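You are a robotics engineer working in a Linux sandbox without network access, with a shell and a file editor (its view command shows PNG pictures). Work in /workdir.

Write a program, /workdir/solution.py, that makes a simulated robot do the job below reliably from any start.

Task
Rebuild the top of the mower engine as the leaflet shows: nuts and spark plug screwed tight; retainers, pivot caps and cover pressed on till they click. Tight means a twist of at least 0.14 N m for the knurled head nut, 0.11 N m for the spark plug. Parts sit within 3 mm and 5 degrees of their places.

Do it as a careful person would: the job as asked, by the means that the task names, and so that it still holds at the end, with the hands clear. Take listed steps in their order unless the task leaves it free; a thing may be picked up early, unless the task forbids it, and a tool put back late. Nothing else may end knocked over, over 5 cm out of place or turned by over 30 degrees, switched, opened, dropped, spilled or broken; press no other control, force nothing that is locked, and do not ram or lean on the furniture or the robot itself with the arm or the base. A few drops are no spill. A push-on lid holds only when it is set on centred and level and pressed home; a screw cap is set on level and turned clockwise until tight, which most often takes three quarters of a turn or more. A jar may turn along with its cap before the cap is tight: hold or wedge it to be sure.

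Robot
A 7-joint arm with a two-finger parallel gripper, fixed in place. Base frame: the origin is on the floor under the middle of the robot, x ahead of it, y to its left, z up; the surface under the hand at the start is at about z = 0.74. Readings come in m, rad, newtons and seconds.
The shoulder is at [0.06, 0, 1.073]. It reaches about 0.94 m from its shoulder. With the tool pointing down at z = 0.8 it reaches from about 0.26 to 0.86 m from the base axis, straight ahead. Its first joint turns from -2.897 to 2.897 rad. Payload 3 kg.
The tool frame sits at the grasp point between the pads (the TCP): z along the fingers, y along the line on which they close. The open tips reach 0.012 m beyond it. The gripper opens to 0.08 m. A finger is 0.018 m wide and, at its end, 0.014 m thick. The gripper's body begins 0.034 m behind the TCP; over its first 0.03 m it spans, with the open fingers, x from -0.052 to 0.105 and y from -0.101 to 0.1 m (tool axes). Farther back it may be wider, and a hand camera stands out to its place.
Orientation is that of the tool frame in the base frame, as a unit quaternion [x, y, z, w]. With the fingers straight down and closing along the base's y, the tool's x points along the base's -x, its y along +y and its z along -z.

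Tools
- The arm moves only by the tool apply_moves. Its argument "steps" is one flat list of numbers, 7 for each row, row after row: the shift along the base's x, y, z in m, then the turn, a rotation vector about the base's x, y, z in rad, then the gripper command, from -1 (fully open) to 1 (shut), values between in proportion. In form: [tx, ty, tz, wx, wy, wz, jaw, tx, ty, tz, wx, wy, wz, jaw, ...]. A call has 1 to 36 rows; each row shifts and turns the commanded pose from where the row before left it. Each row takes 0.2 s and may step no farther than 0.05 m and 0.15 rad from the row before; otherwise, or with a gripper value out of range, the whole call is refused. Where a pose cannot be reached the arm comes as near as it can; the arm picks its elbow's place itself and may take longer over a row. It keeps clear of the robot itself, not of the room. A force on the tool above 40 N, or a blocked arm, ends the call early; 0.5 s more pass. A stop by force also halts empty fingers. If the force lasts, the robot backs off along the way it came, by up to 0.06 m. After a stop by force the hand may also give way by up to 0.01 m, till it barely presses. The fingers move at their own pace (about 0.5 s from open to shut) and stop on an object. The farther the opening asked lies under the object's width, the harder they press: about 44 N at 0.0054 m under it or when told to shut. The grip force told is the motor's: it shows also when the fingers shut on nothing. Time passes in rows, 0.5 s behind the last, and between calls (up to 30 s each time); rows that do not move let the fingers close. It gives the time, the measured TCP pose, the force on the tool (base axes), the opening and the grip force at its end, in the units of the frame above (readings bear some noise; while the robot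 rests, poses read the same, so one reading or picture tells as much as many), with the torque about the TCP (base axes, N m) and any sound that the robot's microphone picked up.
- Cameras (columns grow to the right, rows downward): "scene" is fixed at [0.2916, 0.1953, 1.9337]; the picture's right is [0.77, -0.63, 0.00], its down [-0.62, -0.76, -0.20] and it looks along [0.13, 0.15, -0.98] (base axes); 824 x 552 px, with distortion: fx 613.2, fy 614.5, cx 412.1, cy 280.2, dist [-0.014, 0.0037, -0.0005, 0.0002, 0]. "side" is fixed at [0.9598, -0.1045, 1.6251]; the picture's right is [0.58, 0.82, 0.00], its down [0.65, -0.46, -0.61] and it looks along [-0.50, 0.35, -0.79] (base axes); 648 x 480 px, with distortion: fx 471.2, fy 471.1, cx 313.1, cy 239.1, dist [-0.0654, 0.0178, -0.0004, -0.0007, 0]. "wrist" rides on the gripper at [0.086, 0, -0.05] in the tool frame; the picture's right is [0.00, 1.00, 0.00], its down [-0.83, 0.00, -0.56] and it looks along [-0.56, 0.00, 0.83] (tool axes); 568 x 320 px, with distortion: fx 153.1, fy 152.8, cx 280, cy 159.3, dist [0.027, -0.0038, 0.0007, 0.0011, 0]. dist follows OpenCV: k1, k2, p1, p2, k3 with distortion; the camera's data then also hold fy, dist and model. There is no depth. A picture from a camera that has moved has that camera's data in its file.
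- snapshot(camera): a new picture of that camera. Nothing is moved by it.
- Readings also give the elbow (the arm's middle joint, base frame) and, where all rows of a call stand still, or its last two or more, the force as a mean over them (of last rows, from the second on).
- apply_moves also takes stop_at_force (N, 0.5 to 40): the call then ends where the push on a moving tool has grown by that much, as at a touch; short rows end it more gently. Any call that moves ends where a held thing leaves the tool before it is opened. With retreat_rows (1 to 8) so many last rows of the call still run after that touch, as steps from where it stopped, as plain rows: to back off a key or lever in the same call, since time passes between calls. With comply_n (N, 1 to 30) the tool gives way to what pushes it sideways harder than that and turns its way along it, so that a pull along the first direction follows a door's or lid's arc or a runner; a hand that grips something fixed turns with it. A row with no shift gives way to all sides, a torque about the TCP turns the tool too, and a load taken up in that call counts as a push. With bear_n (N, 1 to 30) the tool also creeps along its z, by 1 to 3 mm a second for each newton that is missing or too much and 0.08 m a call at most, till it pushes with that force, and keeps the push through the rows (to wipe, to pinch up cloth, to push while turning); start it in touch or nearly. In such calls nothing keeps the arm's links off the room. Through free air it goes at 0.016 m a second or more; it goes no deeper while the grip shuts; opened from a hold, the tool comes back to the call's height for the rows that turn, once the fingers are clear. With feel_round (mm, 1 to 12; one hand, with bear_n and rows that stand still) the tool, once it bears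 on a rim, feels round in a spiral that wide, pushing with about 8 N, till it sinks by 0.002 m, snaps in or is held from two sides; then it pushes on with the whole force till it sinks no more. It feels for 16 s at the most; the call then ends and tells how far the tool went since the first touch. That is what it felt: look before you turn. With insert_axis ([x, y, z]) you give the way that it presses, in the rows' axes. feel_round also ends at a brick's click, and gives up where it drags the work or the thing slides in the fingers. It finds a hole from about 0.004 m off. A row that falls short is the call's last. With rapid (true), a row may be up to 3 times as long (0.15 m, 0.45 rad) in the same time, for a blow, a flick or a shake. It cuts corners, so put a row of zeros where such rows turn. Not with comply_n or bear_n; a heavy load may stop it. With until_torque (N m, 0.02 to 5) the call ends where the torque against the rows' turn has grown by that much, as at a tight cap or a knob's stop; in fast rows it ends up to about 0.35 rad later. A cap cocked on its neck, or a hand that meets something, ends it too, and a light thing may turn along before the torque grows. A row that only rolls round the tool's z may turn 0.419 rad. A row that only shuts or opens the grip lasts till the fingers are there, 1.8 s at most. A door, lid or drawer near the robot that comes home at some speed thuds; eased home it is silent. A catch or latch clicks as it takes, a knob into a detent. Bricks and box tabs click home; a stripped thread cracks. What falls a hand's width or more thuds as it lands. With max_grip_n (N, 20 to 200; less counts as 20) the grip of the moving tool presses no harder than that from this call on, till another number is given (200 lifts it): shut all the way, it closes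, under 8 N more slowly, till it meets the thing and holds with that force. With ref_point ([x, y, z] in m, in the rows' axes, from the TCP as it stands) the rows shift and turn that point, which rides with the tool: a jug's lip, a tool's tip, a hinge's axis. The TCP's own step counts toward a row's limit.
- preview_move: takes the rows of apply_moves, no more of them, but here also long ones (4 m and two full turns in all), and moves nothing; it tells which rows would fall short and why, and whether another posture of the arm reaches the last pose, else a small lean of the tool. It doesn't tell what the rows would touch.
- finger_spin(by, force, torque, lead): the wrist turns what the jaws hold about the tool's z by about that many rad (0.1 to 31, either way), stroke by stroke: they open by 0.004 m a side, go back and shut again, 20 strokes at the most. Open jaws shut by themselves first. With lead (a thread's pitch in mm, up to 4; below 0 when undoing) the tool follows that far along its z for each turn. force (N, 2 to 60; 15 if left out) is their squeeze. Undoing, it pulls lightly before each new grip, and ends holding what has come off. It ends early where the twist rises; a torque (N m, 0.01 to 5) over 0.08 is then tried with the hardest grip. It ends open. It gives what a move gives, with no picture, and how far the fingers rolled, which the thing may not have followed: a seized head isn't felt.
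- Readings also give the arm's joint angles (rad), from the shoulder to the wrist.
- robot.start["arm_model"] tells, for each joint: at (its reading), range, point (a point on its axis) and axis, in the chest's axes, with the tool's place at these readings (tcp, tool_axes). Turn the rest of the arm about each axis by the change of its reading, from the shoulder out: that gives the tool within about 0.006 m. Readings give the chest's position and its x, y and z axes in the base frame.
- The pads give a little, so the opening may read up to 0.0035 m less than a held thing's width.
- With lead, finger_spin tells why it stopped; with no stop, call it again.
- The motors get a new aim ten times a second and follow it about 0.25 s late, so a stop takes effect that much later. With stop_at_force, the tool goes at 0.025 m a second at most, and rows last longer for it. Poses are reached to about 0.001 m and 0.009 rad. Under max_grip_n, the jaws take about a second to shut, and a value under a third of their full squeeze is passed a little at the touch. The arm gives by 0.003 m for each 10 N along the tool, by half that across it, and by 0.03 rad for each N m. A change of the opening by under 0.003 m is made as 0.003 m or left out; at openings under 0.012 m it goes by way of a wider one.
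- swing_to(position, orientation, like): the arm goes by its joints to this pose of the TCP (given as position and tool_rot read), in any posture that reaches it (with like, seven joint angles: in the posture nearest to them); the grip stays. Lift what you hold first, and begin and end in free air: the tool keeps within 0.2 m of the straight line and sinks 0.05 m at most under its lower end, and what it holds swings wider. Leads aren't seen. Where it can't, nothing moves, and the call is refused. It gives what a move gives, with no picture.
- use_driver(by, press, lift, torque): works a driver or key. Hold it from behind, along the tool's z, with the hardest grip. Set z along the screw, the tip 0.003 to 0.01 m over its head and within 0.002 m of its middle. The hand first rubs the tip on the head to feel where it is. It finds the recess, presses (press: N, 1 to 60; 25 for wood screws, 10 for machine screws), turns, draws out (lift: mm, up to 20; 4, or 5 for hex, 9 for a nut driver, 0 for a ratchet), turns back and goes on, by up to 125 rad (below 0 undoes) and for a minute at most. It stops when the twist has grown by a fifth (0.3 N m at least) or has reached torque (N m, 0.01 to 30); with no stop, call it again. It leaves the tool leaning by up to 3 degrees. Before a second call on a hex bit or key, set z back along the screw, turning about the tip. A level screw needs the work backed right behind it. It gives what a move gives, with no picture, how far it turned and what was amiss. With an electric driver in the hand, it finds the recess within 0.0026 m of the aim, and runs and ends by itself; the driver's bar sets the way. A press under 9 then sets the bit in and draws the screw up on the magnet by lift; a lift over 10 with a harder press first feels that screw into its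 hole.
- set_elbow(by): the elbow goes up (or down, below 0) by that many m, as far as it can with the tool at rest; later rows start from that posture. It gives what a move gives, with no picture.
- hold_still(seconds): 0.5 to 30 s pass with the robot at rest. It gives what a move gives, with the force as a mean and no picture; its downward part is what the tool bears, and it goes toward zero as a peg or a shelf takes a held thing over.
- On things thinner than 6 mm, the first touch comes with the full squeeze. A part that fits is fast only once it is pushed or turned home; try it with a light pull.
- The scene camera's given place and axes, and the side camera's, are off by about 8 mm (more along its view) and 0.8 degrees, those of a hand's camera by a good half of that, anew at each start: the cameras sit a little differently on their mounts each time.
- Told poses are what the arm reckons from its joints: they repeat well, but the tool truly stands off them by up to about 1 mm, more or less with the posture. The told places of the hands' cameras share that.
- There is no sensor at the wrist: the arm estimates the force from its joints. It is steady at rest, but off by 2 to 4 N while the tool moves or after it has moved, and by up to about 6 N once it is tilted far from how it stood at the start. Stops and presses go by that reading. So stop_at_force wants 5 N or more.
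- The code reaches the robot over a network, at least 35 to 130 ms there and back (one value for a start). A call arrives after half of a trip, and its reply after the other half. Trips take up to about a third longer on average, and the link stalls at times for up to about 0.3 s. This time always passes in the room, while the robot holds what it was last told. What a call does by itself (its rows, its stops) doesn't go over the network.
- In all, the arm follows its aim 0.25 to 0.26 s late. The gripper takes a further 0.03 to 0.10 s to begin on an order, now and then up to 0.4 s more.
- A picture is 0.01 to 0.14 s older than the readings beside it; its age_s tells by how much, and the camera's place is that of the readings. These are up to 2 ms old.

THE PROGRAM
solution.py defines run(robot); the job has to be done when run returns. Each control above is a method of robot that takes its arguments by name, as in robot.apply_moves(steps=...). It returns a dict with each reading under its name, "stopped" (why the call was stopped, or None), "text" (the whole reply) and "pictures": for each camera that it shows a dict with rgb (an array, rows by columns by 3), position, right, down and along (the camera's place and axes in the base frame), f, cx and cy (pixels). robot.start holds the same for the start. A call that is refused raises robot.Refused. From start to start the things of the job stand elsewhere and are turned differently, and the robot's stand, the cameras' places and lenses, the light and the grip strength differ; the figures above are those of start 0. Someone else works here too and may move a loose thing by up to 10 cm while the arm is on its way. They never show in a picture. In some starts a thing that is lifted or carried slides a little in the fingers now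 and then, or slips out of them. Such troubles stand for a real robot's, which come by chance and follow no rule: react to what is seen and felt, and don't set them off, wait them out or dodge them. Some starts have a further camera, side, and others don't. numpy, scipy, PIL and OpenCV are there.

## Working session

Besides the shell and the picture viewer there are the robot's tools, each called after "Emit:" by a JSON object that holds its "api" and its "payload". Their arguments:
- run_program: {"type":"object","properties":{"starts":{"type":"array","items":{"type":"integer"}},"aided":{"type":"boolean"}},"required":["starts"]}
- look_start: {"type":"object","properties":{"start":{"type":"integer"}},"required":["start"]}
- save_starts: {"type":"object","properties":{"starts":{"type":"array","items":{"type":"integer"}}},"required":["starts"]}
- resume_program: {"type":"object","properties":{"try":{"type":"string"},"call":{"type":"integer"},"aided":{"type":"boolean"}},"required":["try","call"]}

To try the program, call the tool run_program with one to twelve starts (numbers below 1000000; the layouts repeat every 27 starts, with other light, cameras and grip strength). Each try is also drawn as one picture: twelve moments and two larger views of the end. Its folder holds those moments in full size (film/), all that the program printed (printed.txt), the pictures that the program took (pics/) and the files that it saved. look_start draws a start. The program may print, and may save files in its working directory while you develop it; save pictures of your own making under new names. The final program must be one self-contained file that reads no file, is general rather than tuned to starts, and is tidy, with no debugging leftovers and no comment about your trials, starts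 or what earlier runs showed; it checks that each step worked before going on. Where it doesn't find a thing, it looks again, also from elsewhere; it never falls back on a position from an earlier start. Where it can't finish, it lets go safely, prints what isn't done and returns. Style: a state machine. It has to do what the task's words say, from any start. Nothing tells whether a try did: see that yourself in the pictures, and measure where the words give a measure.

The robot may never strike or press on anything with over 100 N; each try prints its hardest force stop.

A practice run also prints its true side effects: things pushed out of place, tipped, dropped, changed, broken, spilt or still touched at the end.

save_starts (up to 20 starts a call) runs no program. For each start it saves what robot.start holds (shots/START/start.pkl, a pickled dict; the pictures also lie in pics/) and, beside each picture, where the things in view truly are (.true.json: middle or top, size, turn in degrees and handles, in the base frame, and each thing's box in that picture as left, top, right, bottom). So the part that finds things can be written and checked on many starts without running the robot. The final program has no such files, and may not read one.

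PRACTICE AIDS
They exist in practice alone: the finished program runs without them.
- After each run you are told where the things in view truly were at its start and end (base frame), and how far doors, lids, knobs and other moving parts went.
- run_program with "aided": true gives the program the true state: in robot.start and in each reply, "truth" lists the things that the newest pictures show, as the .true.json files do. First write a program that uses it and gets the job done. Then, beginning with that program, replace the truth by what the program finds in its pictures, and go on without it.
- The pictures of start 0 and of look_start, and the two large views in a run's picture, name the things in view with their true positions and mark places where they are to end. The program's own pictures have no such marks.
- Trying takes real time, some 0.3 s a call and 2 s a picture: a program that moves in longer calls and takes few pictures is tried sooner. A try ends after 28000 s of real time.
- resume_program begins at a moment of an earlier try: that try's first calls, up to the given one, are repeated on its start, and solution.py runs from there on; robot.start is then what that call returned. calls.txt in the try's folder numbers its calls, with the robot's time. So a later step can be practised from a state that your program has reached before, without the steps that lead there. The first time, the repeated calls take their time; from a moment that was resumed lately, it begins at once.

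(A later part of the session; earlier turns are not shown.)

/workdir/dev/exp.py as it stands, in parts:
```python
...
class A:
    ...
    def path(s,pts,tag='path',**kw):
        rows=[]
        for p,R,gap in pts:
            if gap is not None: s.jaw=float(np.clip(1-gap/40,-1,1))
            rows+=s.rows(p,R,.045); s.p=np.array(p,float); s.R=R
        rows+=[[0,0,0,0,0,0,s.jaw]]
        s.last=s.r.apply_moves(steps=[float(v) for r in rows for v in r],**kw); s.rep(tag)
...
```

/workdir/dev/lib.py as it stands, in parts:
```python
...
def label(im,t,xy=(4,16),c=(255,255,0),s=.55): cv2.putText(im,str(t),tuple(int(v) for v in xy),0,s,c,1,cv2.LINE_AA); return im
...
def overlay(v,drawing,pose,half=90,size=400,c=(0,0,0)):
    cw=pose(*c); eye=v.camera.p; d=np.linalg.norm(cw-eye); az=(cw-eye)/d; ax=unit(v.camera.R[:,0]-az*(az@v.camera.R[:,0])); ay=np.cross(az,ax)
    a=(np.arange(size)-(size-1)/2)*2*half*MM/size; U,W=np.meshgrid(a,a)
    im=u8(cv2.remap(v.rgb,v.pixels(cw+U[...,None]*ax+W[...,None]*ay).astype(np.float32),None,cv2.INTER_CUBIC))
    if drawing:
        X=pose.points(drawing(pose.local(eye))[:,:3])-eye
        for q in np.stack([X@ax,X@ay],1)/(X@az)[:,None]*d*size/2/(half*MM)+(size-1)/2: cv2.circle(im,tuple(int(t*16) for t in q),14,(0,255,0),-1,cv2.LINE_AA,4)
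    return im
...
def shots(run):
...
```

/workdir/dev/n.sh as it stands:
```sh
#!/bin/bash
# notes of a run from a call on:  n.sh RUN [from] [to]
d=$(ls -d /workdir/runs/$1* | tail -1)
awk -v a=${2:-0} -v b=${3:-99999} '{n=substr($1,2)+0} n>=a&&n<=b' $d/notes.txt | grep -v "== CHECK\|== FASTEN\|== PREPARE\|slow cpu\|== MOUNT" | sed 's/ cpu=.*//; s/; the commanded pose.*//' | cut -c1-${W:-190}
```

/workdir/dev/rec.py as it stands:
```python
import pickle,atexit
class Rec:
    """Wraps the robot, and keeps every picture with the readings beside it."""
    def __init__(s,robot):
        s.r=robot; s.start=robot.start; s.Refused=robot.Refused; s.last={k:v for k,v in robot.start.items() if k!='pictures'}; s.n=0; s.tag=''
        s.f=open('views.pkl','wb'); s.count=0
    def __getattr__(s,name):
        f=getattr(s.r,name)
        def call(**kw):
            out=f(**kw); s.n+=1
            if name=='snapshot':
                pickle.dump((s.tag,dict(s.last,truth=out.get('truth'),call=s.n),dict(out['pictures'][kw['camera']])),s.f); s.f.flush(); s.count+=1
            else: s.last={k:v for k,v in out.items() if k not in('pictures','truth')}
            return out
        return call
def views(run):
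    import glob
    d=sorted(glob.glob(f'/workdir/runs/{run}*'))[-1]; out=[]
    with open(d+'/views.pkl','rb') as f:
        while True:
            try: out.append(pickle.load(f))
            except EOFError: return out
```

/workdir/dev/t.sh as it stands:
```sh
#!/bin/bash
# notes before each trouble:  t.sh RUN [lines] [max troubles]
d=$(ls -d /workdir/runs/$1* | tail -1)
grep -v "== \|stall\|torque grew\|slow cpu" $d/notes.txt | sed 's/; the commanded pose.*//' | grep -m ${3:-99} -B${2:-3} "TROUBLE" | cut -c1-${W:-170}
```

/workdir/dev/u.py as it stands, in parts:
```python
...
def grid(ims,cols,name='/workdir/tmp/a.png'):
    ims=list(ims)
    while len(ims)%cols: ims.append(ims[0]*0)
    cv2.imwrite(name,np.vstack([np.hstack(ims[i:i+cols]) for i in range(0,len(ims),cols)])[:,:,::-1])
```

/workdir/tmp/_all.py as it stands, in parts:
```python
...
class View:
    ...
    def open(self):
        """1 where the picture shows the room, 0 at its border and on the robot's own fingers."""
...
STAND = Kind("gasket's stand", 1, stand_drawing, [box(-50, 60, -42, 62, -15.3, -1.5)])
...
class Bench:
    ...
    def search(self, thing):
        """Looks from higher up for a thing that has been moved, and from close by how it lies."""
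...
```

View /workdir/tmp/a.png

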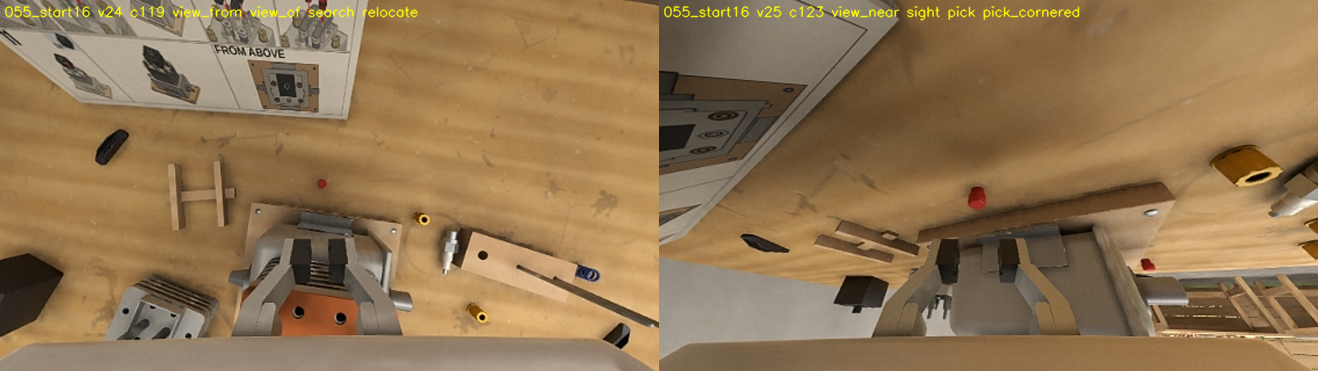

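```bash
cd /workdir && dev/t.sh 055_start17 12 3 | cut -c1-170; echo; dev/t.sh 055_start18 7 8 | cut -c1-170
```

```text
[149 v34 t300] inspect gasket 90 0 match=0.67 seen=1.00 at=(0.49,-0.47,0.00) turn=0.29 share=0.65
[149 v34 t300] relocate pivot cap at=(143.2,-2.7,-160.0)
[153 v35 t308] search pivot cap moved=2.5
[161 v37 t330] form pivot cap tilt=0.00 match=0.93 seen=1.00
[161 v37 t330] form pivot cap tilt=90.0 match=0.60 seen=1.00
[161 v37 t330] form pivot cap tilt=180.0 match=0.74 seen=1.00
[161 v37 t330] bred pivot cap spare=0.32 q4=2.1 swivel=0.45 n=8
[165 v38 t341] sight pivot cap match=1.00 seen=1.00 share=0.99 moved=1.18
[169 v38 t348] grip pivot cap gap=13.8 force=36.1 miss=(0.12,0.00,0.26) cost=17.3
[182 v39 t373] sight head match=0.75 seen=1.00 share=0.80 moved=0.60
[186 v39 t380] grip head gap=59.8 force=36.4 miss=(0.09,-0.00,0.20) cost=0.00
[187 v39 t382] !! {'stopped': 'stopped in row 4: the held thing left the tool
[187 v39 t382] TROUBLE the arm was stopped on its way 
--
[232 v45 t466] pull risen=0.00 force=(-1.19,10.6,-6.9)
[347 v46 t648] inspect nut None 0 match=0.76 seen=1.00 at=(0.01,-0.56,0.00) turn=0.00 share=0.82
[351 v47 t655] sight nut match=0.87 seen=1.00 share=0.94 moved=1.73
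[356 v47 t663] grip nut gap=16.6 force=35.9 miss=(-0.08,0.00,-0.10) cost=0.00
[361 v48 t673] load nut held=0.74 match=0.33 seen=0.63 slide=2.2
[363 v48 t678] lower above=7.5 off=(0.53,-0.43) force=(-0.90,1.40,0.90)
[364 v48 t679] lower above=7.5 off=(0.53,-0.43) force=(-0.60,1.50,0.60)
[367 v48 t688] pull risen=0.00 force=(4.8,8.9,-8.2)
[437 v49 t817] inspect nut None 0 match=0.81 seen=1.00 at=(0.80,-0.37,0.00) turn=0.00 share=0.78
[441 v50 t825] sight nut match=0.87 seen=1.00 share=0.91 moved=2.6
[447 v50 t834] grip nut gap=16.1 force=35.8 miss=(0.23,-0.00,-0.30) cost=0.00
[448 v50 t835] !! {'stopped': 'stopped in row 5: the held thing left the tool
[448 v50 t835] TROUBLE the arm was stopped on its way 
--
[888 v72 t1582] load retainer held=0.57 match=0.67 seen=0.68 slide=2.7
[888 v72 t1582] head match=0.55 seen=0.32 at=(0.29,0.64,34.6) yaw=0.22
[892 v72 t1588] lower above=9.5 off=(0.08,0.33) force=(-2.7,1.50,3.1)
[893 v72 t1590] lower above=9.5 off=(0.28,0.54) force=(-2.2,1.60,2.8)
[894 v72 t1595] !! {'stopped': 'stopped in row 10: it sank and bears again, or is held from two sides
[894 v72 t1595] feel above=-2.0 off=(6.2,0.40,2.0) clicked=0
[896 v72 t1601] pressed above=-2.8 clicked=0 force=(-10.3,-5.4,29.3)
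[898 v72 t1604] pull risen=0.20 force=(-3.3,2.6,5.4)
[902 v73 t1610] inspect retainer None 0 match=0.31 seen=1.00 at=(-2.9,0.02,0.00) turn=0.00 share=0.44
[904 v74 t1613] inspect retainer 90 0 match=0.44 seen=1.00 at=(-2.4,2.8,0.00) turn=0.00 share=0.15
[906 v75 t1619] inspect retainer 270 0 match=0.28 seen=1.00 at=(-1.08,-2.1,0.00) turn=0.00 share=0.34
[910 v76 t1629] inspect retainer 0 0 match=0.38 seen=1.00 at=(-2.7,2.9,0.00) turn=0.00 share=0.53
[910 v76 t1629] TROUBLE the retainer is not in its place 

[154 v25 t287] relocate retainer at=(150.2,34.3,-160.0)
[158 v26 t298] search retainer moved=0.00
[158 v26 t298] bred retainer spare=-1.43 q4=1.06 swivel=-0.45 n=0
[158 v26 t298] bred retainer spare=-1.43 q4=1.06 swivel=-0.45 n=0
[158 v26 t298] bred retainer spare=1.04 q4=1.04 swivel=-0.80 n=68
[162 v27 t313] sight retainer match=0.81 seen=1.00 share=0.78 moved=0.47
[166 v27 t319] grip retainer gap=0.00 force=27.6 miss=(0.08,-0.00,-0.08) cost=15.4
[166 v27 t319] TROUBLE the fingers did not close on the retainer as they should 
--
[234 v34 t449] lower above=9.9 off=(-0.27,-0.32) force=(0.80,-1.20,0.50)
[235 v34 t450] lower above=9.9 off=(-0.27,-0.32) force=(1.70,-1.40,0.70)
[238 v34 t458] pull risen=0.00 force=(-0.28,-0.13,-5.4)
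[352 v35 t625] inspect nut None 0 match=0.97 seen=1.00 at=(0.14,-0.46,0.00) turn=0.00 share=0.83
[356 v36 t632] sight nut match=0.92 seen=1.00 share=0.94 moved=2.2
[362 v36 t641] grip nut gap=16.1 force=36.5 miss=(0.01,-0.00,0.50) cost=0.00
[364 v36 t646] !! {'stopped': 'stopped in row 11: the held thing left the tool
[364 v36 t646] TROUBLE the arm was stopped on its way 
--
[634 v46 t1070] inspect nut None 0 match=0.84 seen=1.00 at=(0.44,0.00,0.00) turn=0.00 share=0.78
[634 v46 t1070] relocate nut at=(167.8,76.8,-160.0)
[638 v47 t1077] sight nut match=0.84 seen=1.00 share=0.93 moved=1.29
[642 v47 t1083] grip nut gap=16.2 force=35.3 miss=(0.45,-0.00,-0.10) cost=9.0
[655 v48 t1107] sight nut match=0.89 seen=1.00 share=0.89 moved=0.88
[661 v48 t1115] grip nut gap=16.8 force=36.0 miss=(-0.32,-0.00,-0.60) cost=0.00
[664 v48 t1123] !! {'stopped': 'the held thing left the tool
[664 v48 t1123] TROUBLE a swing was stopped 
--
[974 v71 t1631] inspect spring None 0 match=0.76 seen=1.00 at=(-0.67,-1.04,0.00) turn=0.00 share=0.79
[974 v71 t1631] relocate spring at=(335.5,111.0,-160.0)
[978 v72 t1642] sight spring match=0.88 seen=1.00 share=0.97 moved=1.44
[986 v72 t1652] grip spring gap=19.6 force=36.1 miss=(-0.53,0.00,0.42) cost=5.0
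[997 v73 t1676] sight spring match=0.88 seen=1.00 share=0.97 moved=0.05
[1003 v73 t1685] grip spring gap=18.3 force=36.1 miss=(0.07,0.00,-0.20) cost=0.00
[1004 v73 t1686] !! {'stopped': 'stopped in row 4: the held thing left the tool
[1004 v73 t1686] TROUBLE the arm was stopped on its way 
--
[1151 v96 t1942] grip rocker gap=15.3 force=36.2 miss=(-0.33,-0.00,-0.20) cost=0.00
[1156 v97 t1954] load rocker held=0.50 match=0.71 seen=0.56 slide=-3.0
[1156 v97 t1954] head match=0.87 seen=0.23 at=(0.70,3.9,35.7) yaw=0.12
[1160 v97 t1961] lower above=2.7 off=(-0.63,-0.38) force=(-1.00,-2.3,2.3)
[1161 v97 t1962] lower above=2.6 off=(-0.84,0.52) force=(-1.70,-2.6,1.90)
[1162 v97 t1966] !! {'stopped': 'stopped in row 10: it sank and bears again, or is held from two sides
[1162 v97 t1966] feel above=2.8 off=(-1.83,0.41,-2.8) clicked=0
[1162 v97 t1966] TROUBLE the rocker does not go over its post 
[1165 v98 t1971] load rocker held=0.57 match=0.60 seen=0.58 slide=3.9
[1165 v98 t1971] head match=0.71 seen=0.24 at=(1.81,3.5,35.0) yaw=-0.43
[1167 v98 t1974] lower above=18.9 off=(0.88,-0.46) force=(-1.00,-1.50,0.60)
[1168 v98 t1975] lower above=18.9 off=(0.68,-0.47) force=(0.20,-1.20,2.0)
[1169 v98 t1979] !! {'stopped': 'stopped in row 10: it sank and bears again, or is held from two sides
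[1169 v98 t1979] feel above=2.9 off=(-0.52,-0.58,-2.9) clicked=0
[1169 v98 t1979] TROUBLE the rocker does not go over its post 
[1172 v99 t1984] load rocker held=0.64 match=0.53 seen=0.60 slide=2.6
[1172 v99 t1984] head match=0.73 seen=0.22 at=(0.52,2.7,35.8) yaw=0.18
[1176 v99 t1990] lower above=2.6 off=(-0.53,-0.28) force=(-1.50,-1.90,2.2)
[1177 v99 t1992] lower above=2.6 off=(-0.33,-0.18) force=(-1.90,-2.8,2.2)
[1178 v99 t1996] !! {'stopped': 'stopped in row 10: it sank and bears again, or is held from two sides
[1178 v99 t1996] feel above=2.7 off=(-1.72,-0.49,-2.7) clicked=0
[1178 v99 t1996] TROUBLE the rocker does not go over its post 
[1179 v99 t1999] TROUBLE there is no room to put the rocker down 
```

```bash
cd /workdir && dev/n.sh 055_start21 60 200 | cut -c1-200 | head -50; cat src/ik_gasket.py
```

```text
[60 v15 t117] !! {'stopped': 'stopped in row 11: the held thing left the tool
[60 v15 t117] TROUBLE the arm was stopped on its way 
[60 v15 t117] == RECOVER gasket
[66 v16 t130] search rocker moved=2.9
[72 v18 t144] form rocker tilt=0.00 match=0.86 seen=1.00
[72 v18 t144] form rocker tilt=90.0 match=0.55 seen=1.00
[72 v18 t144] form rocker tilt=180.0 match=0.52 seen=1.00
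[72 v18 t144] relocate rocker at=(-345.2,89.6,-160.0)
[76 v19 t155] sight rocker match=0.78 seen=1.00 share=0.71 moved=0.39
[80 v19 t161] grip rocker gap=15.1 force=40.2 miss=(-0.19,0.00,0.20) cost=0.00
[91 v19 t180] == FETCH gasket
[96 v21 t188] sight gasket match=0.86 seen=1.00 share=0.73 moved=0.53
[96 v21 t188] offset left=(-34.5,0.00,0.00) yaw=0.00
[100 v21 t195] gasket touch above=0.10
[104 v22 t202] measure gasket match=0.81 seen=1.00 at=(0.62,1.04,0.85) turn=(-0.38,0.21,1.06)
[104 v22 t202] measure gasket's stand match=0.71 seen=0.21 at=(-5.5,-0.57,0.00) turn=(0.00,0.00,1.00)
[104 v22 t202] offset left=(-11.7,-2.0,0.00) yaw=0.06
[107 v22 t207] gasket touch above=0.10
[111 v23 t212] measure gasket match=0.85 seen=1.00 at=(2.9,1.26,-0.56) turn=(0.37,-0.54,0.23)
[111 v23 t212] measure gasket's stand match=0.69 seen=0.49 at=(0.12,-1.17,0.00) turn=(0.00,0.00,-1.39)
[111 v23 t212] offset left=(-4.6,-2.0,0.00) yaw=1.68
[114 v23 t217] gasket touch above=0.10
[118 v24 t222] measure gasket match=0.86 seen=1.00 at=(-0.82,-0.19,0.61) turn=(-0.48,0.59,0.06)
[118 v24 t222] measure gasket's stand match=0.67 seen=0.59 at=(0.03,-0.35,0.00) turn=(0.00,0.00,0.77)
[118 v24 t222] offset left=(0.10,-0.93,0.00) yaw=0.97
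[125 v25 t240] leaning slant=0.00 match=0.70 seen=0.97 edge=(-0.05,38.4,6.9) turn=(-0.05,48.3,0.13) foot=(42.1,10.2,-9.2)
[127 v25 t244] pinch gap=1.10
[127 v25 t244] held tcp=(-59.0,10.0,-0.75)
[128 v25 t245] !! {'stopped': 'stopped in row 7: the held thing left the tool
[128 v25 t245] TROUBLE the arm was stopped on its way 
[128 v25 t245] == RECOVER gasket
[134 v26 t260] search gasket moved=59.1
[134 v26 t260] == FETCH gasket
[138 v27 t271] measure gasket match=0.82 seen=1.00 at=(-1.19,0.17,0.88) turn=(-0.80,-5.6,-0.96)
[138 v27 t271] measure gasket's stand match=0.75 seen=0.54 at=(14.5,0.47,0.00) turn=(0.00,0.00,0.51)
[138 v27 t271] offset left=(-68.2,-0.53,0.00) yaw=0.63
[142 v27 t278] gasket touch above=0.00
[146 v28 t287] measure gasket match=0.82 seen=1.00 at=(-11.5,-0.51,0.85) turn=(-0.07,-2.7,-3.6)
[146 v28 t287] measure gasket's stand match=0.46 seen=0.21 at=(11.3,-1.40,0.00) turn=(0.00,0.00,-1.94)
[146 v28 t287] offset left=(-21.4,0.37,0.00) yaw=-3.0
[149 v28 t292] gasket touch above=0.20
[153 v29 t298] measure gasket match=0.83 seen=1.00 at=(-4.8,0.03,0.59) turn=(0.24,7.9,-0.80)
[153 v29 t298] measure gasket's stand match=0.45 seen=0.63 at=(4.2,-3.3,0.00) turn=(0.00,0.00,-4.9)
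[153 v29 t298] offset left=(1.42,-0.23,0.00) yaw=-3.8
[160 v30 t313] leaning slant=0.00 match=0.41 seen=0.97 edge=(5.6,35.5,2.6) turn=(1.63,48.5,4.2) foot=(41.9,13.8,-5.2)
[161 v30 t319] TROUBLE the gasket did not tip up 
[161 v30 t319] == RECOVER gasket
[162 v30 t322] == SURVEY gasket
[188 v37 t366] == FETCH gasket
[192 v38 t387] measure gasket match=0.87 seen=1.00 at=(-0.98,-0.17,0.23) turn=(-0.24,-1.37,-0.15)
# ------------------------------------------------------------------------------------------------
# Taking the gasket. It is wider than the jaws and lies on two rails, so it is tipped up with one
# finger, its far edge caught behind the far rail, until it can be pinched by its faces.
# ------------------------------------------------------------------------------------------------

SCOOP = 52 * DEG        # how steeply the fingers point down when they scoop
SLANTS = np.array([0, 15]) * DEG
CLEAR = -34.5           # the shift on its stand at which the gasket can be tipped up
RAIL_GAP = 56.0         # of the fingers when they come at a rail, one of them pushing the gasket


def scooping(stand, lean, slant, gap=80.0):
    """The tool that has the gasket's near edge on its lower pad when the gasket leans this much.

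    slant swings the wrist toward the robot.
    """
    R = (stand.R @ turn([np.sin(lean), 0, np.cos(lean)], slant) @ turn([0, 1, 0], SCOOP - 90 * DEG)
         @ pointing(90 * DEG))
    edge = stand(30 - 119 * np.cos(lean), 10 - 8 * np.sign(slant), 119 * np.sin(lean) - 8.3)
    pad = [9 * np.sign(slant), -np.sign(R[2, 1]) * gap / 2, 0]
    return Pose(edge - R @ pad * MM, R)


def scoop_path(stand, slant):
    """The way of the open hand down beside the gasket, under its edge and up."""
    path = [scooping(stand, lean * DEG, slant) for lean in (6.7, *range(8, 54, 2))]
    beside = path[0].shifted(stand.R @ [-22, 0, 1.6] * MM)
    return [beside.raised(45), beside] + path


def scooped(slant):
    """The gasket as it comes to lie in the hand."""
    leaning = at(30, 0, -8.3, turn([0, 1, 0], SCOOP)) @ at(-59, 0, 0.75)
    return Thing(GASKET, scooping(at(), SCOOP, slant, 0).inverse() @ leaning)


def slide_path(way, hold):
    """The way of the hand down before the stand, onto a rail's end and on with the stand."""
    before = way[0].moved(y=-28) @ hold
    return [before.raised(50), before] + [pose @ hold for pose in way]


class Scooper(Bench):
    def __init__(self, robot):
        super().__init__(robot)
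        self.slants = SLANTS    # those from which the gasket can be mounted
        self.scenes = [self.arm.overview()]     # pictures of the room's camera
        self.stand_moves = []   # (way, hold) for each time that the stand has been slid

    def start_of(self, path, gap, planner=None):
        """The Spot from which the hand can run along a path at the gasket's stand, or None."""
        planner = planner or self.planner
        but = self.all_of(GASKET) + self.all_of(STAND)
        return planner.first(path[:1], gap, suits=lambda pose, joints: joints[3] > 0.85 and planner.passes(
            pose, joints, path[1:], gap, but) is not None)

    def plan_scoop(self, stand):
        """(way, hold, slant): how to slide the stand, if at all, so that the scoop can be made."""
        planner = Planner(self.chain, self.level, self.fixed)
        solids = solids_of(thing for thing in self.fixed if thing is not stand)
        for slant in self.slants:
            if self.start_of(scoop_path(stand.pose, slant), 80, planner):
                return [], None, slant
        for slant, angle, pull, aside in itertools.product(self.slants, range(0, 100, 20), (50, 90), (0, 30, -30)):
            there = stand.pose.moved(aside, -pull)
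            way = [stand.pose] + [there.spun(a * DEG, there(0, 10)) for a in range(0, angle + 1, 10)]
            rim = np.array([pose.points(slab(-60, 60, -40, 91, -10, 0, 10)) for pose in way[1:]])
            if room(solids, rim, np.zeros(1)).min() < 8 or not self.start_of(scoop_path(way[-1], slant), 80, planner):
                continue
            for x, pitch in itertools.product((-35, 35), (0, 12)):
                hold = at(x, -38, -11.3, pointing(90 * DEG, pitch * DEG)) @ at(z=-12)
                if self.start_of(slide_path(way, hold), RAIL_GAP, planner):
                    return way, hold, slant
        raise Trouble("the gasket cannot be scooped up")

    def scoop_room(self, stand, way, hold, slant):
        """(centres, radii) of balls that cover what the hand, the arm and the gasket will sweep."""
        sweeps = self.sweep(scoop_path((way or [stand.pose])[-1], slant), 80)
        if way:
            rim = lattice(np.linspace(-55, 55, 5), np.linspace(-45, 85, 6), (-8,), 12)
            sweeps += [(np.array([pose.points(rim[:, :3]) for pose in way]), rim[:, 3]),
                       *self.sweep(slide_path(way, hold), RAIL_GAP)]
        return sweeps

    def slide_stand(self, way, hold):
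        """Takes the stand by the near end of a rail and slides it over the table."""
        arm, (stand,) = self.arm, self.all_of(STAND)
        path = slide_path(way, hold)
        spot = self.start_of(path, RAIL_GAP)
        if spot is None:
            raise Trouble("there is no room to slide the gasket's stand")
        self.travel(spot, RAIL_GAP)
        arm.settle(path[1].raised(16))
        if arm.touch(path[1], 8, 5) or arm.touch(way[0].moved(y=2) @ hold, 10):
            raise Trouble("the fingers met something on their way to the gasket's stand")
        arm.glide(path[2])
        arm.grip(arm.SHUT)
        note("rail", gap=arm.gap)
        if not 6 < arm.gap < 13:
            raise Trouble("the fingers did not close on the stand's rail")
        if not arm.follow(path[3:], 8):
            raise Trouble("the gasket's stand met something")
        stand.pose = way[-1]
        arm.grip(24)
        arm.glide(way[-1].moved(y=-5) @ hold, way[-1].moved(y=-5, z=50) @ hold, step=15)

    def return_stand(self):
        while self.stand_moves:
            way, hold = self.stand_moves.pop()
            self.slide_stand(way[::-1], at(y=10) @ hold)

    def measure_gasket(self, gasket, stand):
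        """Looks how the gasket lies on its stand, and where that stands."""
        azimuth = self.chain.azimuth(stand.pose.p)
        view = self.view_from(
            [Pose(stand.pose(-15, 10, 85), pointing(stand.pose.yaw + 90 * DEG))]
            + [Pose(stand.pose(-15, 10, 95) - back * MM * heading(azimuth), pointing(azimuth)) for back in (0, 30, 60)])
        if view is None:
            raise Trouble("the gasket is out of reach")
        if stand.pose is gasket.pose:
            seen = self.sight(gasket)
            if not seen:
                self.search(gasket)
            stand.pose = gasket.pose
            return seen
        for thing, freedom in ((gasket, FREE), (stand, FLAT)):
            level = Pose.flat(*thing.pose.p[:2], stand.pose.p[2], thing.pose.yaw)
            poses = [level.moved(x, y, 0, yaw * DEG) for x in np.arange(-21, 22, 1.5)
                     for y in np.arange(-12, 13, 2) for yaw in range(-9, 10, 3)]
            rows = thing.kind.drawing(thing.pose.local(view.camera.p))
            found = fit([view], thing.kind.drawing, poses[np.argmax(contrast(view, poses, rows, thing.kind.colour))], freedom)
            note("measure", thing.kind.name, match=found.match, seen=found.seen, at=thing.pose.local(found.pose.p), turn=rotvec(thing.pose.R.T @ found.pose.R) / DEG)
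            if found.match > 0.5:
                thing.pose = found.pose
            elif thing is gasket:
                self.search(gasket)
                return False
            view = view.without(gasket.solids)
            view.paint(view.open, gasket.pose.points(ring(0, 0, 0, 31.5)), 1.0)
        return True

    def shift_gasket(self, gasket, stand):
        """Works the gasket along its stand till its far edge is just clear of the far rail."""
        for _ in range(8):
            if self.measure_gasket(gasket, stand):
                left = np.array([CLEAR, 0, 0]) - stand.pose.local(gasket.pose.p) * [1, 1, 0]
                note("offset", left=left, yaw=wrap(gasket.pose.yaw - stand.pose.yaw) / DEG)
                if abs(left[0]) < 3.5 and abs(left[1]) < 7:
                    return
                if left[0] < 3.5 or not self.push_gasket(gasket, stand, left):
                    self.drag_gasket(gasket, stand, left)
        raise Trouble("the gasket does not slide on its stand")

    def drag_gasket(self, gasket, stand, left):
        """Strokes the gasket with the finger tips; it follows them part of the way."""
        arm, stroke = self.arm, stand.pose.R @ (1.2 * left * min(1, 42 / np.linalg.norm(left))) * MM
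        for yaw in (90, 60, 120, 30, 150, 0, 180):
            end = Pose(stand.pose(-30, 10, 12), pointing(stand.pose.yaw + yaw * DEG))
            start = end.shifted(-stroke)
            spot = self.start_of([start.raised(30), start, end], arm.SHUT)
            if spot:
                break
        else:
            raise Trouble("the gasket is out of reach")
        self.travel(spot, arm.SHUT)
        arm.settle(start.raised(9))
        if not arm.touch(start.raised(-4), 5):
            raise Trouble("the fingers did not find the gasket")
        note("gasket touch", above=self.above(end))
        arm.follow([arm.aim.raised(-0.8), end.raised(self.above(end) - 0.8)], 3)
        gasket.pose = gasket.pose.shifted(0.7 * stroke)
        arm.glide(arm.aim.raised(15))

    def push_gasket(self, gasket, stand, left):
        """Pushes the gasket back by its near edge with the side of a finger, if that can be reached."""
        arm = self.arm
        end = Pose(stand.pose(CLEAR - 60 - 14.5, 10 - left[1], -2), pointing(stand.pose.yaw + 90 * DEG))
        start = end.shifted(stand.pose.R @ [-left[0] - 8, 0, 0] * MM)
        spot = self.start_of([start.raised(40), start, end], arm.SHUT)
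        if spot is None:
            return False
        self.travel(spot, arm.SHUT)
        arm.settle(start.raised(8))
        if arm.touch(start, 6):
            end = end.raised(self.above(end) + 0.5)
        arm.glide(end, step=4)
        gasket.pose = gasket.pose.shifted(stand.pose.R @ [left[0], 0, 0] * MM)
        arm.glide(arm.aim.shifted(stand.pose.R @ [-5, 0, 0] * MM), start.raised(40))
        return True

    def take_gasket(self, gasket):
        arm, (stand,) = self.arm, self.all_of(STAND)
        self.shift_gasket(gasket, stand)
        middle = stand.pose.moved(0, stand.pose.local(gasket.pose.p)[1])
        for slant in self.slants:
            path = scoop_path(middle, slant)
            spot = self.start_of(path, 80)
            if spot:
                break
        else:
            raise Trouble("there is no room to scoop the gasket up")
        self.travel(spot, 80)
        arm.settle(path[1], 10)
        if arm.touch(path[2], 7) or not arm.send([(pose, 80.0) for pose in path[3:] + path[-1:]]):
            raise Trouble("the finger did not get under the gasket")
        view = arm.look()
        found = max((fit([view], gasket_drawing, middle @ at(x, 0, -8.3, turn([0, 1, 0], lean * DEG)) @ at(-60, 0, 1.5),
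                         FREE, (5, 4, 3, 2, 1.5, 1.5)) for x, lean in ((30, 53), (33, 52), (36, 51), (39, 49), (42, 48), (46, 47))),
                    key=lambda found: found.match)
        seen = arm.pose.inverse() @ found.pose
        note("leaning", slant=slant / DEG, match=found.match, seen=found.seen, edge=seen(-60, 10) / MM, turn=rotvec(middle.R.T @ found.pose.R) / DEG, foot=middle.local(found.pose(60, 10)))
        if found.match < 0.5:
            arm.send([(pose, 80.0) for pose in path[:0:-1]])
            raise Trouble("the gasket did not tip up")
        inward = unit(seen.R[:, 0] * [1, 0, 1])
        deeper = np.clip(seen(-60, 10) @ inward + 1 * MM, 0, 14 * MM) * inward
        arm.send([(scooping(middle, SCOOP, slant, gap) @ Pose(deeper), gap) for gap in range(72, 0, -8)])
        arm.grip(arm.SHUT)
        note("pinch", gap=arm.gap)
        if arm.gap < 0.15:
            raise Trouble("the fingers did not close on the gasket")
        straighten = turn(np.cross(seen.R[:, 2], [0, np.sign(seen.R[1, 2]), 0]), 1)
        pose = Pose(seen(-60, 10) * [1, 0, 1] - deeper, straighten @ seen.R).moved(60, -10, 0.75)
        note("held", tcp=pose.local(np.zeros(3)))
        self.loose.remove(gasket)
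        self.hold(GASKET, Grasp(pose.inverse(), pose.inverse(), 1.5, 10), pose)
        arm.glide(arm.aim.raised(40), step=10)
        self.scenes = [*self.scenes, arm.overview()]

    def measure_held_gasket(self):
        """The hand's camera sees the held gasket edge on, so the room's camera measures it."""
        view, hand = self.arm.overview(), self.arm.pose
        aimed = max((aim_at_deck(scene, self.deck) for scene in self.scenes), key=lambda found: found.match)
        view.mount, pose = aimed.mount, hand @ self.load.pose
        poses = [pose.moved(x, y).spun(angle * DEG, hand.p) for x in np.arange(-4.5, 10, 1.5)
                 for y in np.arange(-4.5, 5, 1.5) for angle in range(-12, 13)]
        rows = gasket_drawing(pose.local(view.camera.p))
        found = fit([view], gasket_drawing, poses[np.argmax(contrast(view, poses, rows, GASKET.colour))],
                    (0.003, 0.003, 0.0003, 0, 0, 0.03), (2, 1.5, 1.5))
        note("held gasket", aimed=aimed.match, match=found.match, at=pose.local(found.pose.p), turn=wrap(found.pose.yaw - pose.yaw) / DEG, steep=unit(view.camera.p - pose.p)[2])
        if aimed.match > 0.65 and found.match > 0.65 and unit(view.camera.p - pose.p)[2] > 0.45:
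            self.load.pose = hand.inverse() @ found.pose
```

```bash
cd /workdir && dev/n.sh 055_start21 188 300 | cut -c1-170 | head -24; cat > tmp/g21.py <<'E'
import sys; sys.path.insert(0,'/workdir/dev')
from lib import *
V=shots('055_start21'); ims=[]
for i in (24,25,26,27,28,29,30,38):
    v=V[i]; st=[t for t in v.things if t.kind is STAND][0]
    ims.append(label(overlay(v,stand_drawing,st.pose,110,330,(0,10,0)),f'{i} {v.tag[:25]}'))
    print(i,[(t['name'],t['centre'],t['yaw'],t.get('tilt')) for t in v.truth if 'gasket' in t['name']])
grid(ims,4)
E
python tmp/g21.py
```

```text
[188 v37 t366] == FETCH gasket
[192 v38 t387] measure gasket match=0.87 seen=1.00 at=(-0.98,-0.17,0.23) turn=(-0.24,-1.37,-0.15)
[192 v38 t387] measure gasket's stand match=0.36 seen=0.62 at=(8.0,7.0,0.00) turn=(0.00,0.00,0.92)
[192 v38 t387] offset left=(-2.1,-7.1,0.00) yaw=1.97
[196 v38 t393] gasket touch above=0.10
[200 v39 t398] measure gasket match=0.86 seen=1.00 at=(-0.35,-0.33,0.20) turn=(0.18,0.85,-0.58)
[200 v39 t398] measure gasket's stand match=0.37 seen=0.61 at=(5.5,5.8,0.00) turn=(0.00,0.00,2.5)
[200 v39 t398] offset left=(0.01,-0.80,0.00) yaw=1.39
[207 v40 t413] leaning slant=0.00 match=0.42 seen=0.98 edge=(-0.74,35.2,12.2) turn=(0.11,49.0,-0.79) foot=(47.0,10.0,-13.3)
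[208 v40 t419] TROUBLE the gasket did not tip up 
[208 v40 t419] == RECOVER gasket
[209 v40 t422] == FETCH gasket
[211 v41 t425] measure gasket match=0.82 seen=1.00 at=(2.7,-1.25,-0.34) turn=(-0.16,0.33,-0.66)
[211 v41 t425] measure gasket's stand match=0.42 seen=0.60 at=(8.0,9.7,0.00) turn=(0.00,0.00,0.46)
[211 v41 t425] offset left=(-2.7,0.39,0.00) yaw=0.73
[216 v42 t438] leaning slant=0.00 match=0.39 seen=0.95 edge=(3.2,34.4,-2.7) turn=(0.33,52.4,-0.47) foot=(33.5,6.6,-4.9)
[217 v42 t443] TROUBLE the gasket did not tip up 
[217 v42 t443] == RECOVER gasket
[218 v42 t446] == FETCH gasket
[220 v43 t449] measure gasket match=0.88 seen=1.00 at=(-0.02,-3.6,0.02) turn=(0.22,-0.03,-2.8)
[220 v43 t449] measure gasket's stand match=0.35 seen=0.62 at=(8.2,-2.7,0.00) turn=(0.00,0.00,-3.3)
[220 v43 t449] offset left=(-2.7,4.0,0.00) yaw=-2.1
[225 v44 t462] leaning slant=0.00 match=0.37 seen=0.97 edge=(-3.7,38.8,8.1) turn=(3.6,49.0,2.7) foot=(42.2,22.3,-11.8)
[226 v44 t467] TROUBLE the gasket did not tip up 
24 [('copper head gasket', [0.377, 0.591, 0.755], -63.0, 0)]
25 [('copper head gasket', [0.393, 0.557, 0.79], -64.0, 48)]
26 [('copper head gasket', [0.413, 0.516, 0.755], 117.0, 174)]
27 [('copper head gasket', [0.413, 0.516, 0.755], 117.0, 174)]
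28 [('copper head gasket', [0.392, 0.557, 0.755], 113.0, 171)]
29 [('copper head gasket', [0.382, 0.578, 0.755], 112.0, 180)]
30 [('copper head gasket', [0.4, 0.557, 0.755], 118.0, 178)]
38 [('copper head gasket', [0.39, 0.579, 0.755], 118.0, 179)]
```

View /workdir/tmp/a.png

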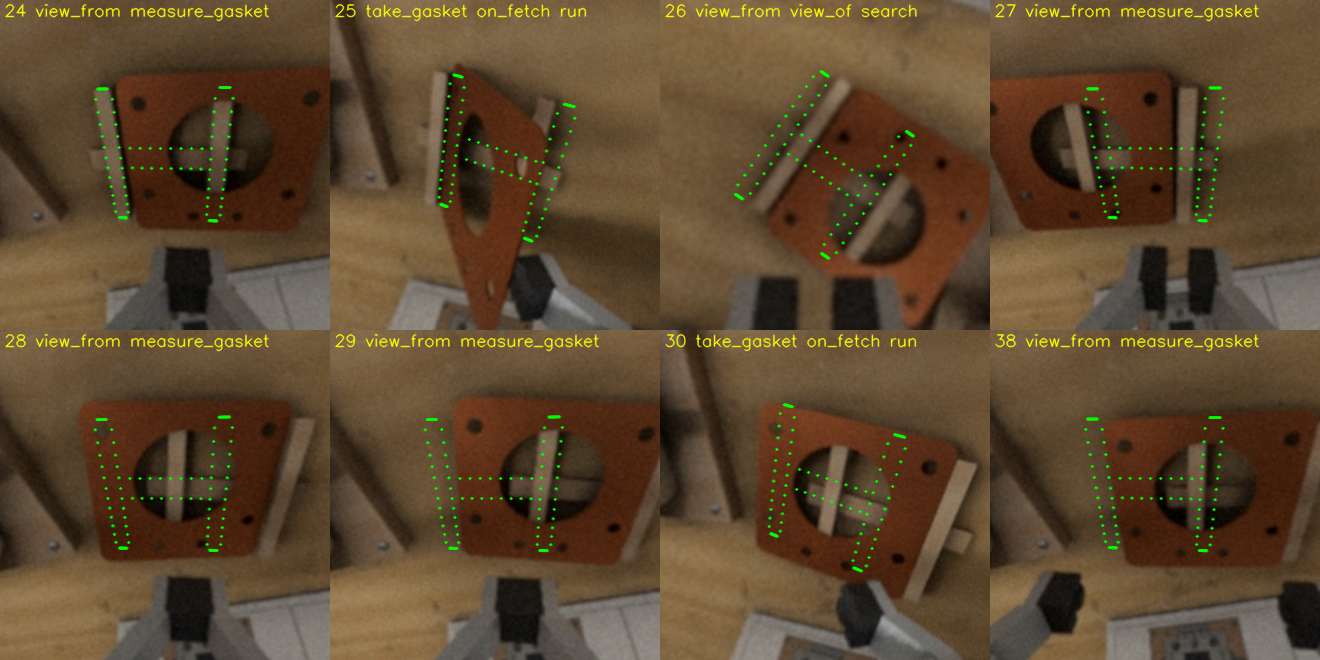

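```bash
cd /workdir && cat > tmp/ms.py <<'E'
import sys,re,glob,os
kind=sys.argv[1]
for pat in sys.argv[2:]:
  for d in sorted(glob.glob('/workdir/runs/%s*'%pat)):
    cur=None; out=[]; gap=''
    for l in open(d+'/notes.txt'):
        m=re.search(r'grip %s gap=([\d.]+)'%kind,l)
        if m: gap=m[1]
        m=re.search(r'== (\w+) (.*?) cpu',l)
        if m:
            if m[1]=='MOUNT' and m[2]==kind: cur=[l.split()[0][1:],'g'+gap]; out.append(cur)
            elif m[1] not in('FASTEN','CHECK'): cur=None
            continue
        if cur is None: continue
        m=re.search(r'load .*held=([\d.]+) match=([\d.]+).*slide=([-\d.]+)',l)
        if m: cur.append('h%s'%m[1]+(' SL%s/%s'%(m[3],m[2]) if float(m[2])>float(m[1]) else ''))
        m=re.search(r'lower above=([-\d.]+)',l)
        if m: cur.append('L'+m[1])
        m=re.search(r'feel above=([-\d.]+) off=\(([-\d.]+),([-\d.]+).*clicked=(\d)',l)
        if m: cur.append('F%s(%s,%s)%s'%(m[1],m[2],m[3],'c'*int(m[4])))
        m=re.search(r'pressed above=([-\d.]+) clicked=(\d)',l)
        if m: cur.append('P%s%s'%(m[1],'c'*int(m[2])))
        m=re.search(r'pull risen=([-\d.]+)',l)
        if m: cur.append('pull'+m[1])
        m=re.search(r'inspect .* match=([\d.]+)',l)
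        if m: cur.append('i'+m[1])
        if 'TROUBLE' in l: cur.append('TROUBLE')
    for o in out: print(os.path.basename(d).replace('start',''),' '.join(o))
E
python tmp/ms.py retainer 054 055
```

```text
054_10 842 g19.2 h0.71 L9.1 L9.1 F0.10(1.29,0.57)c P0.10c i0.72
054_10 866 g18.9 h0.80 L8.2 L1.70 P0.30c i0.59
054_13 1129 g18.2 h0.25 SL4.2/0.77 L1.25 P-4.2c i0.75
054_13 1169 g18.2 h0.76 L7.9 L1.00 P-0.40c i0.53 i0.75
054_14 854 g18.1 h0.68 SL1.95/0.75 L2.9 L3.0 P0.20c i0.66
054_14 897 g19.1 h0.73 L1.10 P0.20c i0.78
054_2 966 g18.4 h0.70 L1.40 P-0.20c i0.62
054_2 989 g18.0 h0.68 L8.6 L7.1 F-0.80(-0.83,-0.99)c P-0.80c i0.56
054_3 775 g18.6 h0.67 L0.30 P-0.90c i0.69
054_3 821 g19.2 h0.73 L9.4 L9.4 F-0.30(0.05,-2.3)c P-0.30c i0.72
054_5 898 g18.2 h0.74 L9.9 L9.9 F0.10(-1.17,-1.96)c P0.10c i0.59
054_5 921 g19.4 h0.67 L9.9 L9.9 F0.00(1.62,-1.55)c P0.00c i0.81
054_9 741 g19.6 h0.71 L9.6 L9.6 F-0.50(-1.63,2.8)c P-0.50c i0.66
054_9 766 g18.8 h0.55 L9.9 L9.9 F-0.10(-2.2,-2.9)c P-0.10c i0.69
055_15 799 g19.2 h0.71 L8.1 L7.6 F-0.50(-0.37,-0.51)c P-0.50c i0.62
055_15 843 g19.2 h0.57 L9.3 L9.3 F-0.40(-0.95,-2.5)c P-0.40c i0.66 i0.84
055_17 884 g19.5 h0.57 SL2.7/0.67 L9.5 L9.5 F-2.0(6.2,0.40) P-2.8 pull0.20 i0.31 i0.44 i0.28 i0.38 TROUBLE
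055_17 1001 g18.2 h0.80 L8.7 L7.6 F-0.30(-1.06,0.72)c P-0.30c i0.69
055_18 1038 g18.3 h0.75 L7.4 L7.2 F-1.20(0.72,-0.53)c P-1.20c i0.69
055_18 1061 g18.2 h0.80 L9.7 L9.7 F-0.30(-2.6,-1.98)c P-0.30c i0.78
055_19 787 g19.0 h0.75 L1.30 P-0.10c i0.72
055_19 811 g19.1 h0.76 L8.0 L6.4 L4.8 F-0.20(-1.15,-1.49)c P-0.20c i0.66
055_20 863 g19.5 h0.80 L8.6 L9.0 F-0.50(-0.97,1.60)c P-0.50c i0.62
055_20 894 g18.9 h0.75 L8.9 L8.4 F-0.50(-1.12,-1.68)c P-0.50c i0.69
055_22 936 g19.4 h0.81 L8.1 L7.7 F-0.30(0.46,-0.99)c P-0.30c i0.75
055_22 984 g19.0 h0.70 L1.80 P0.10c i0.56
055_24 755 g19.0 h0.80 L9.7 L9.8 F-0.10(-2.1,1.88)c P-0.10c i0.53 i0.69
055_24 798 g19.5 h0.76 L9.3 L9.3 F-1.70(-2.3,-1.92)c P-1.70c i0.75 i0.66
055_4 955 g19.0 h0.67 L1.40 P-0.10c i0.69
055_4 977 g18.5 h0.75 L7.6 L7.6 F-1.10(-1.65,-1.31)c P-1.10c i0.53 i0.72
```

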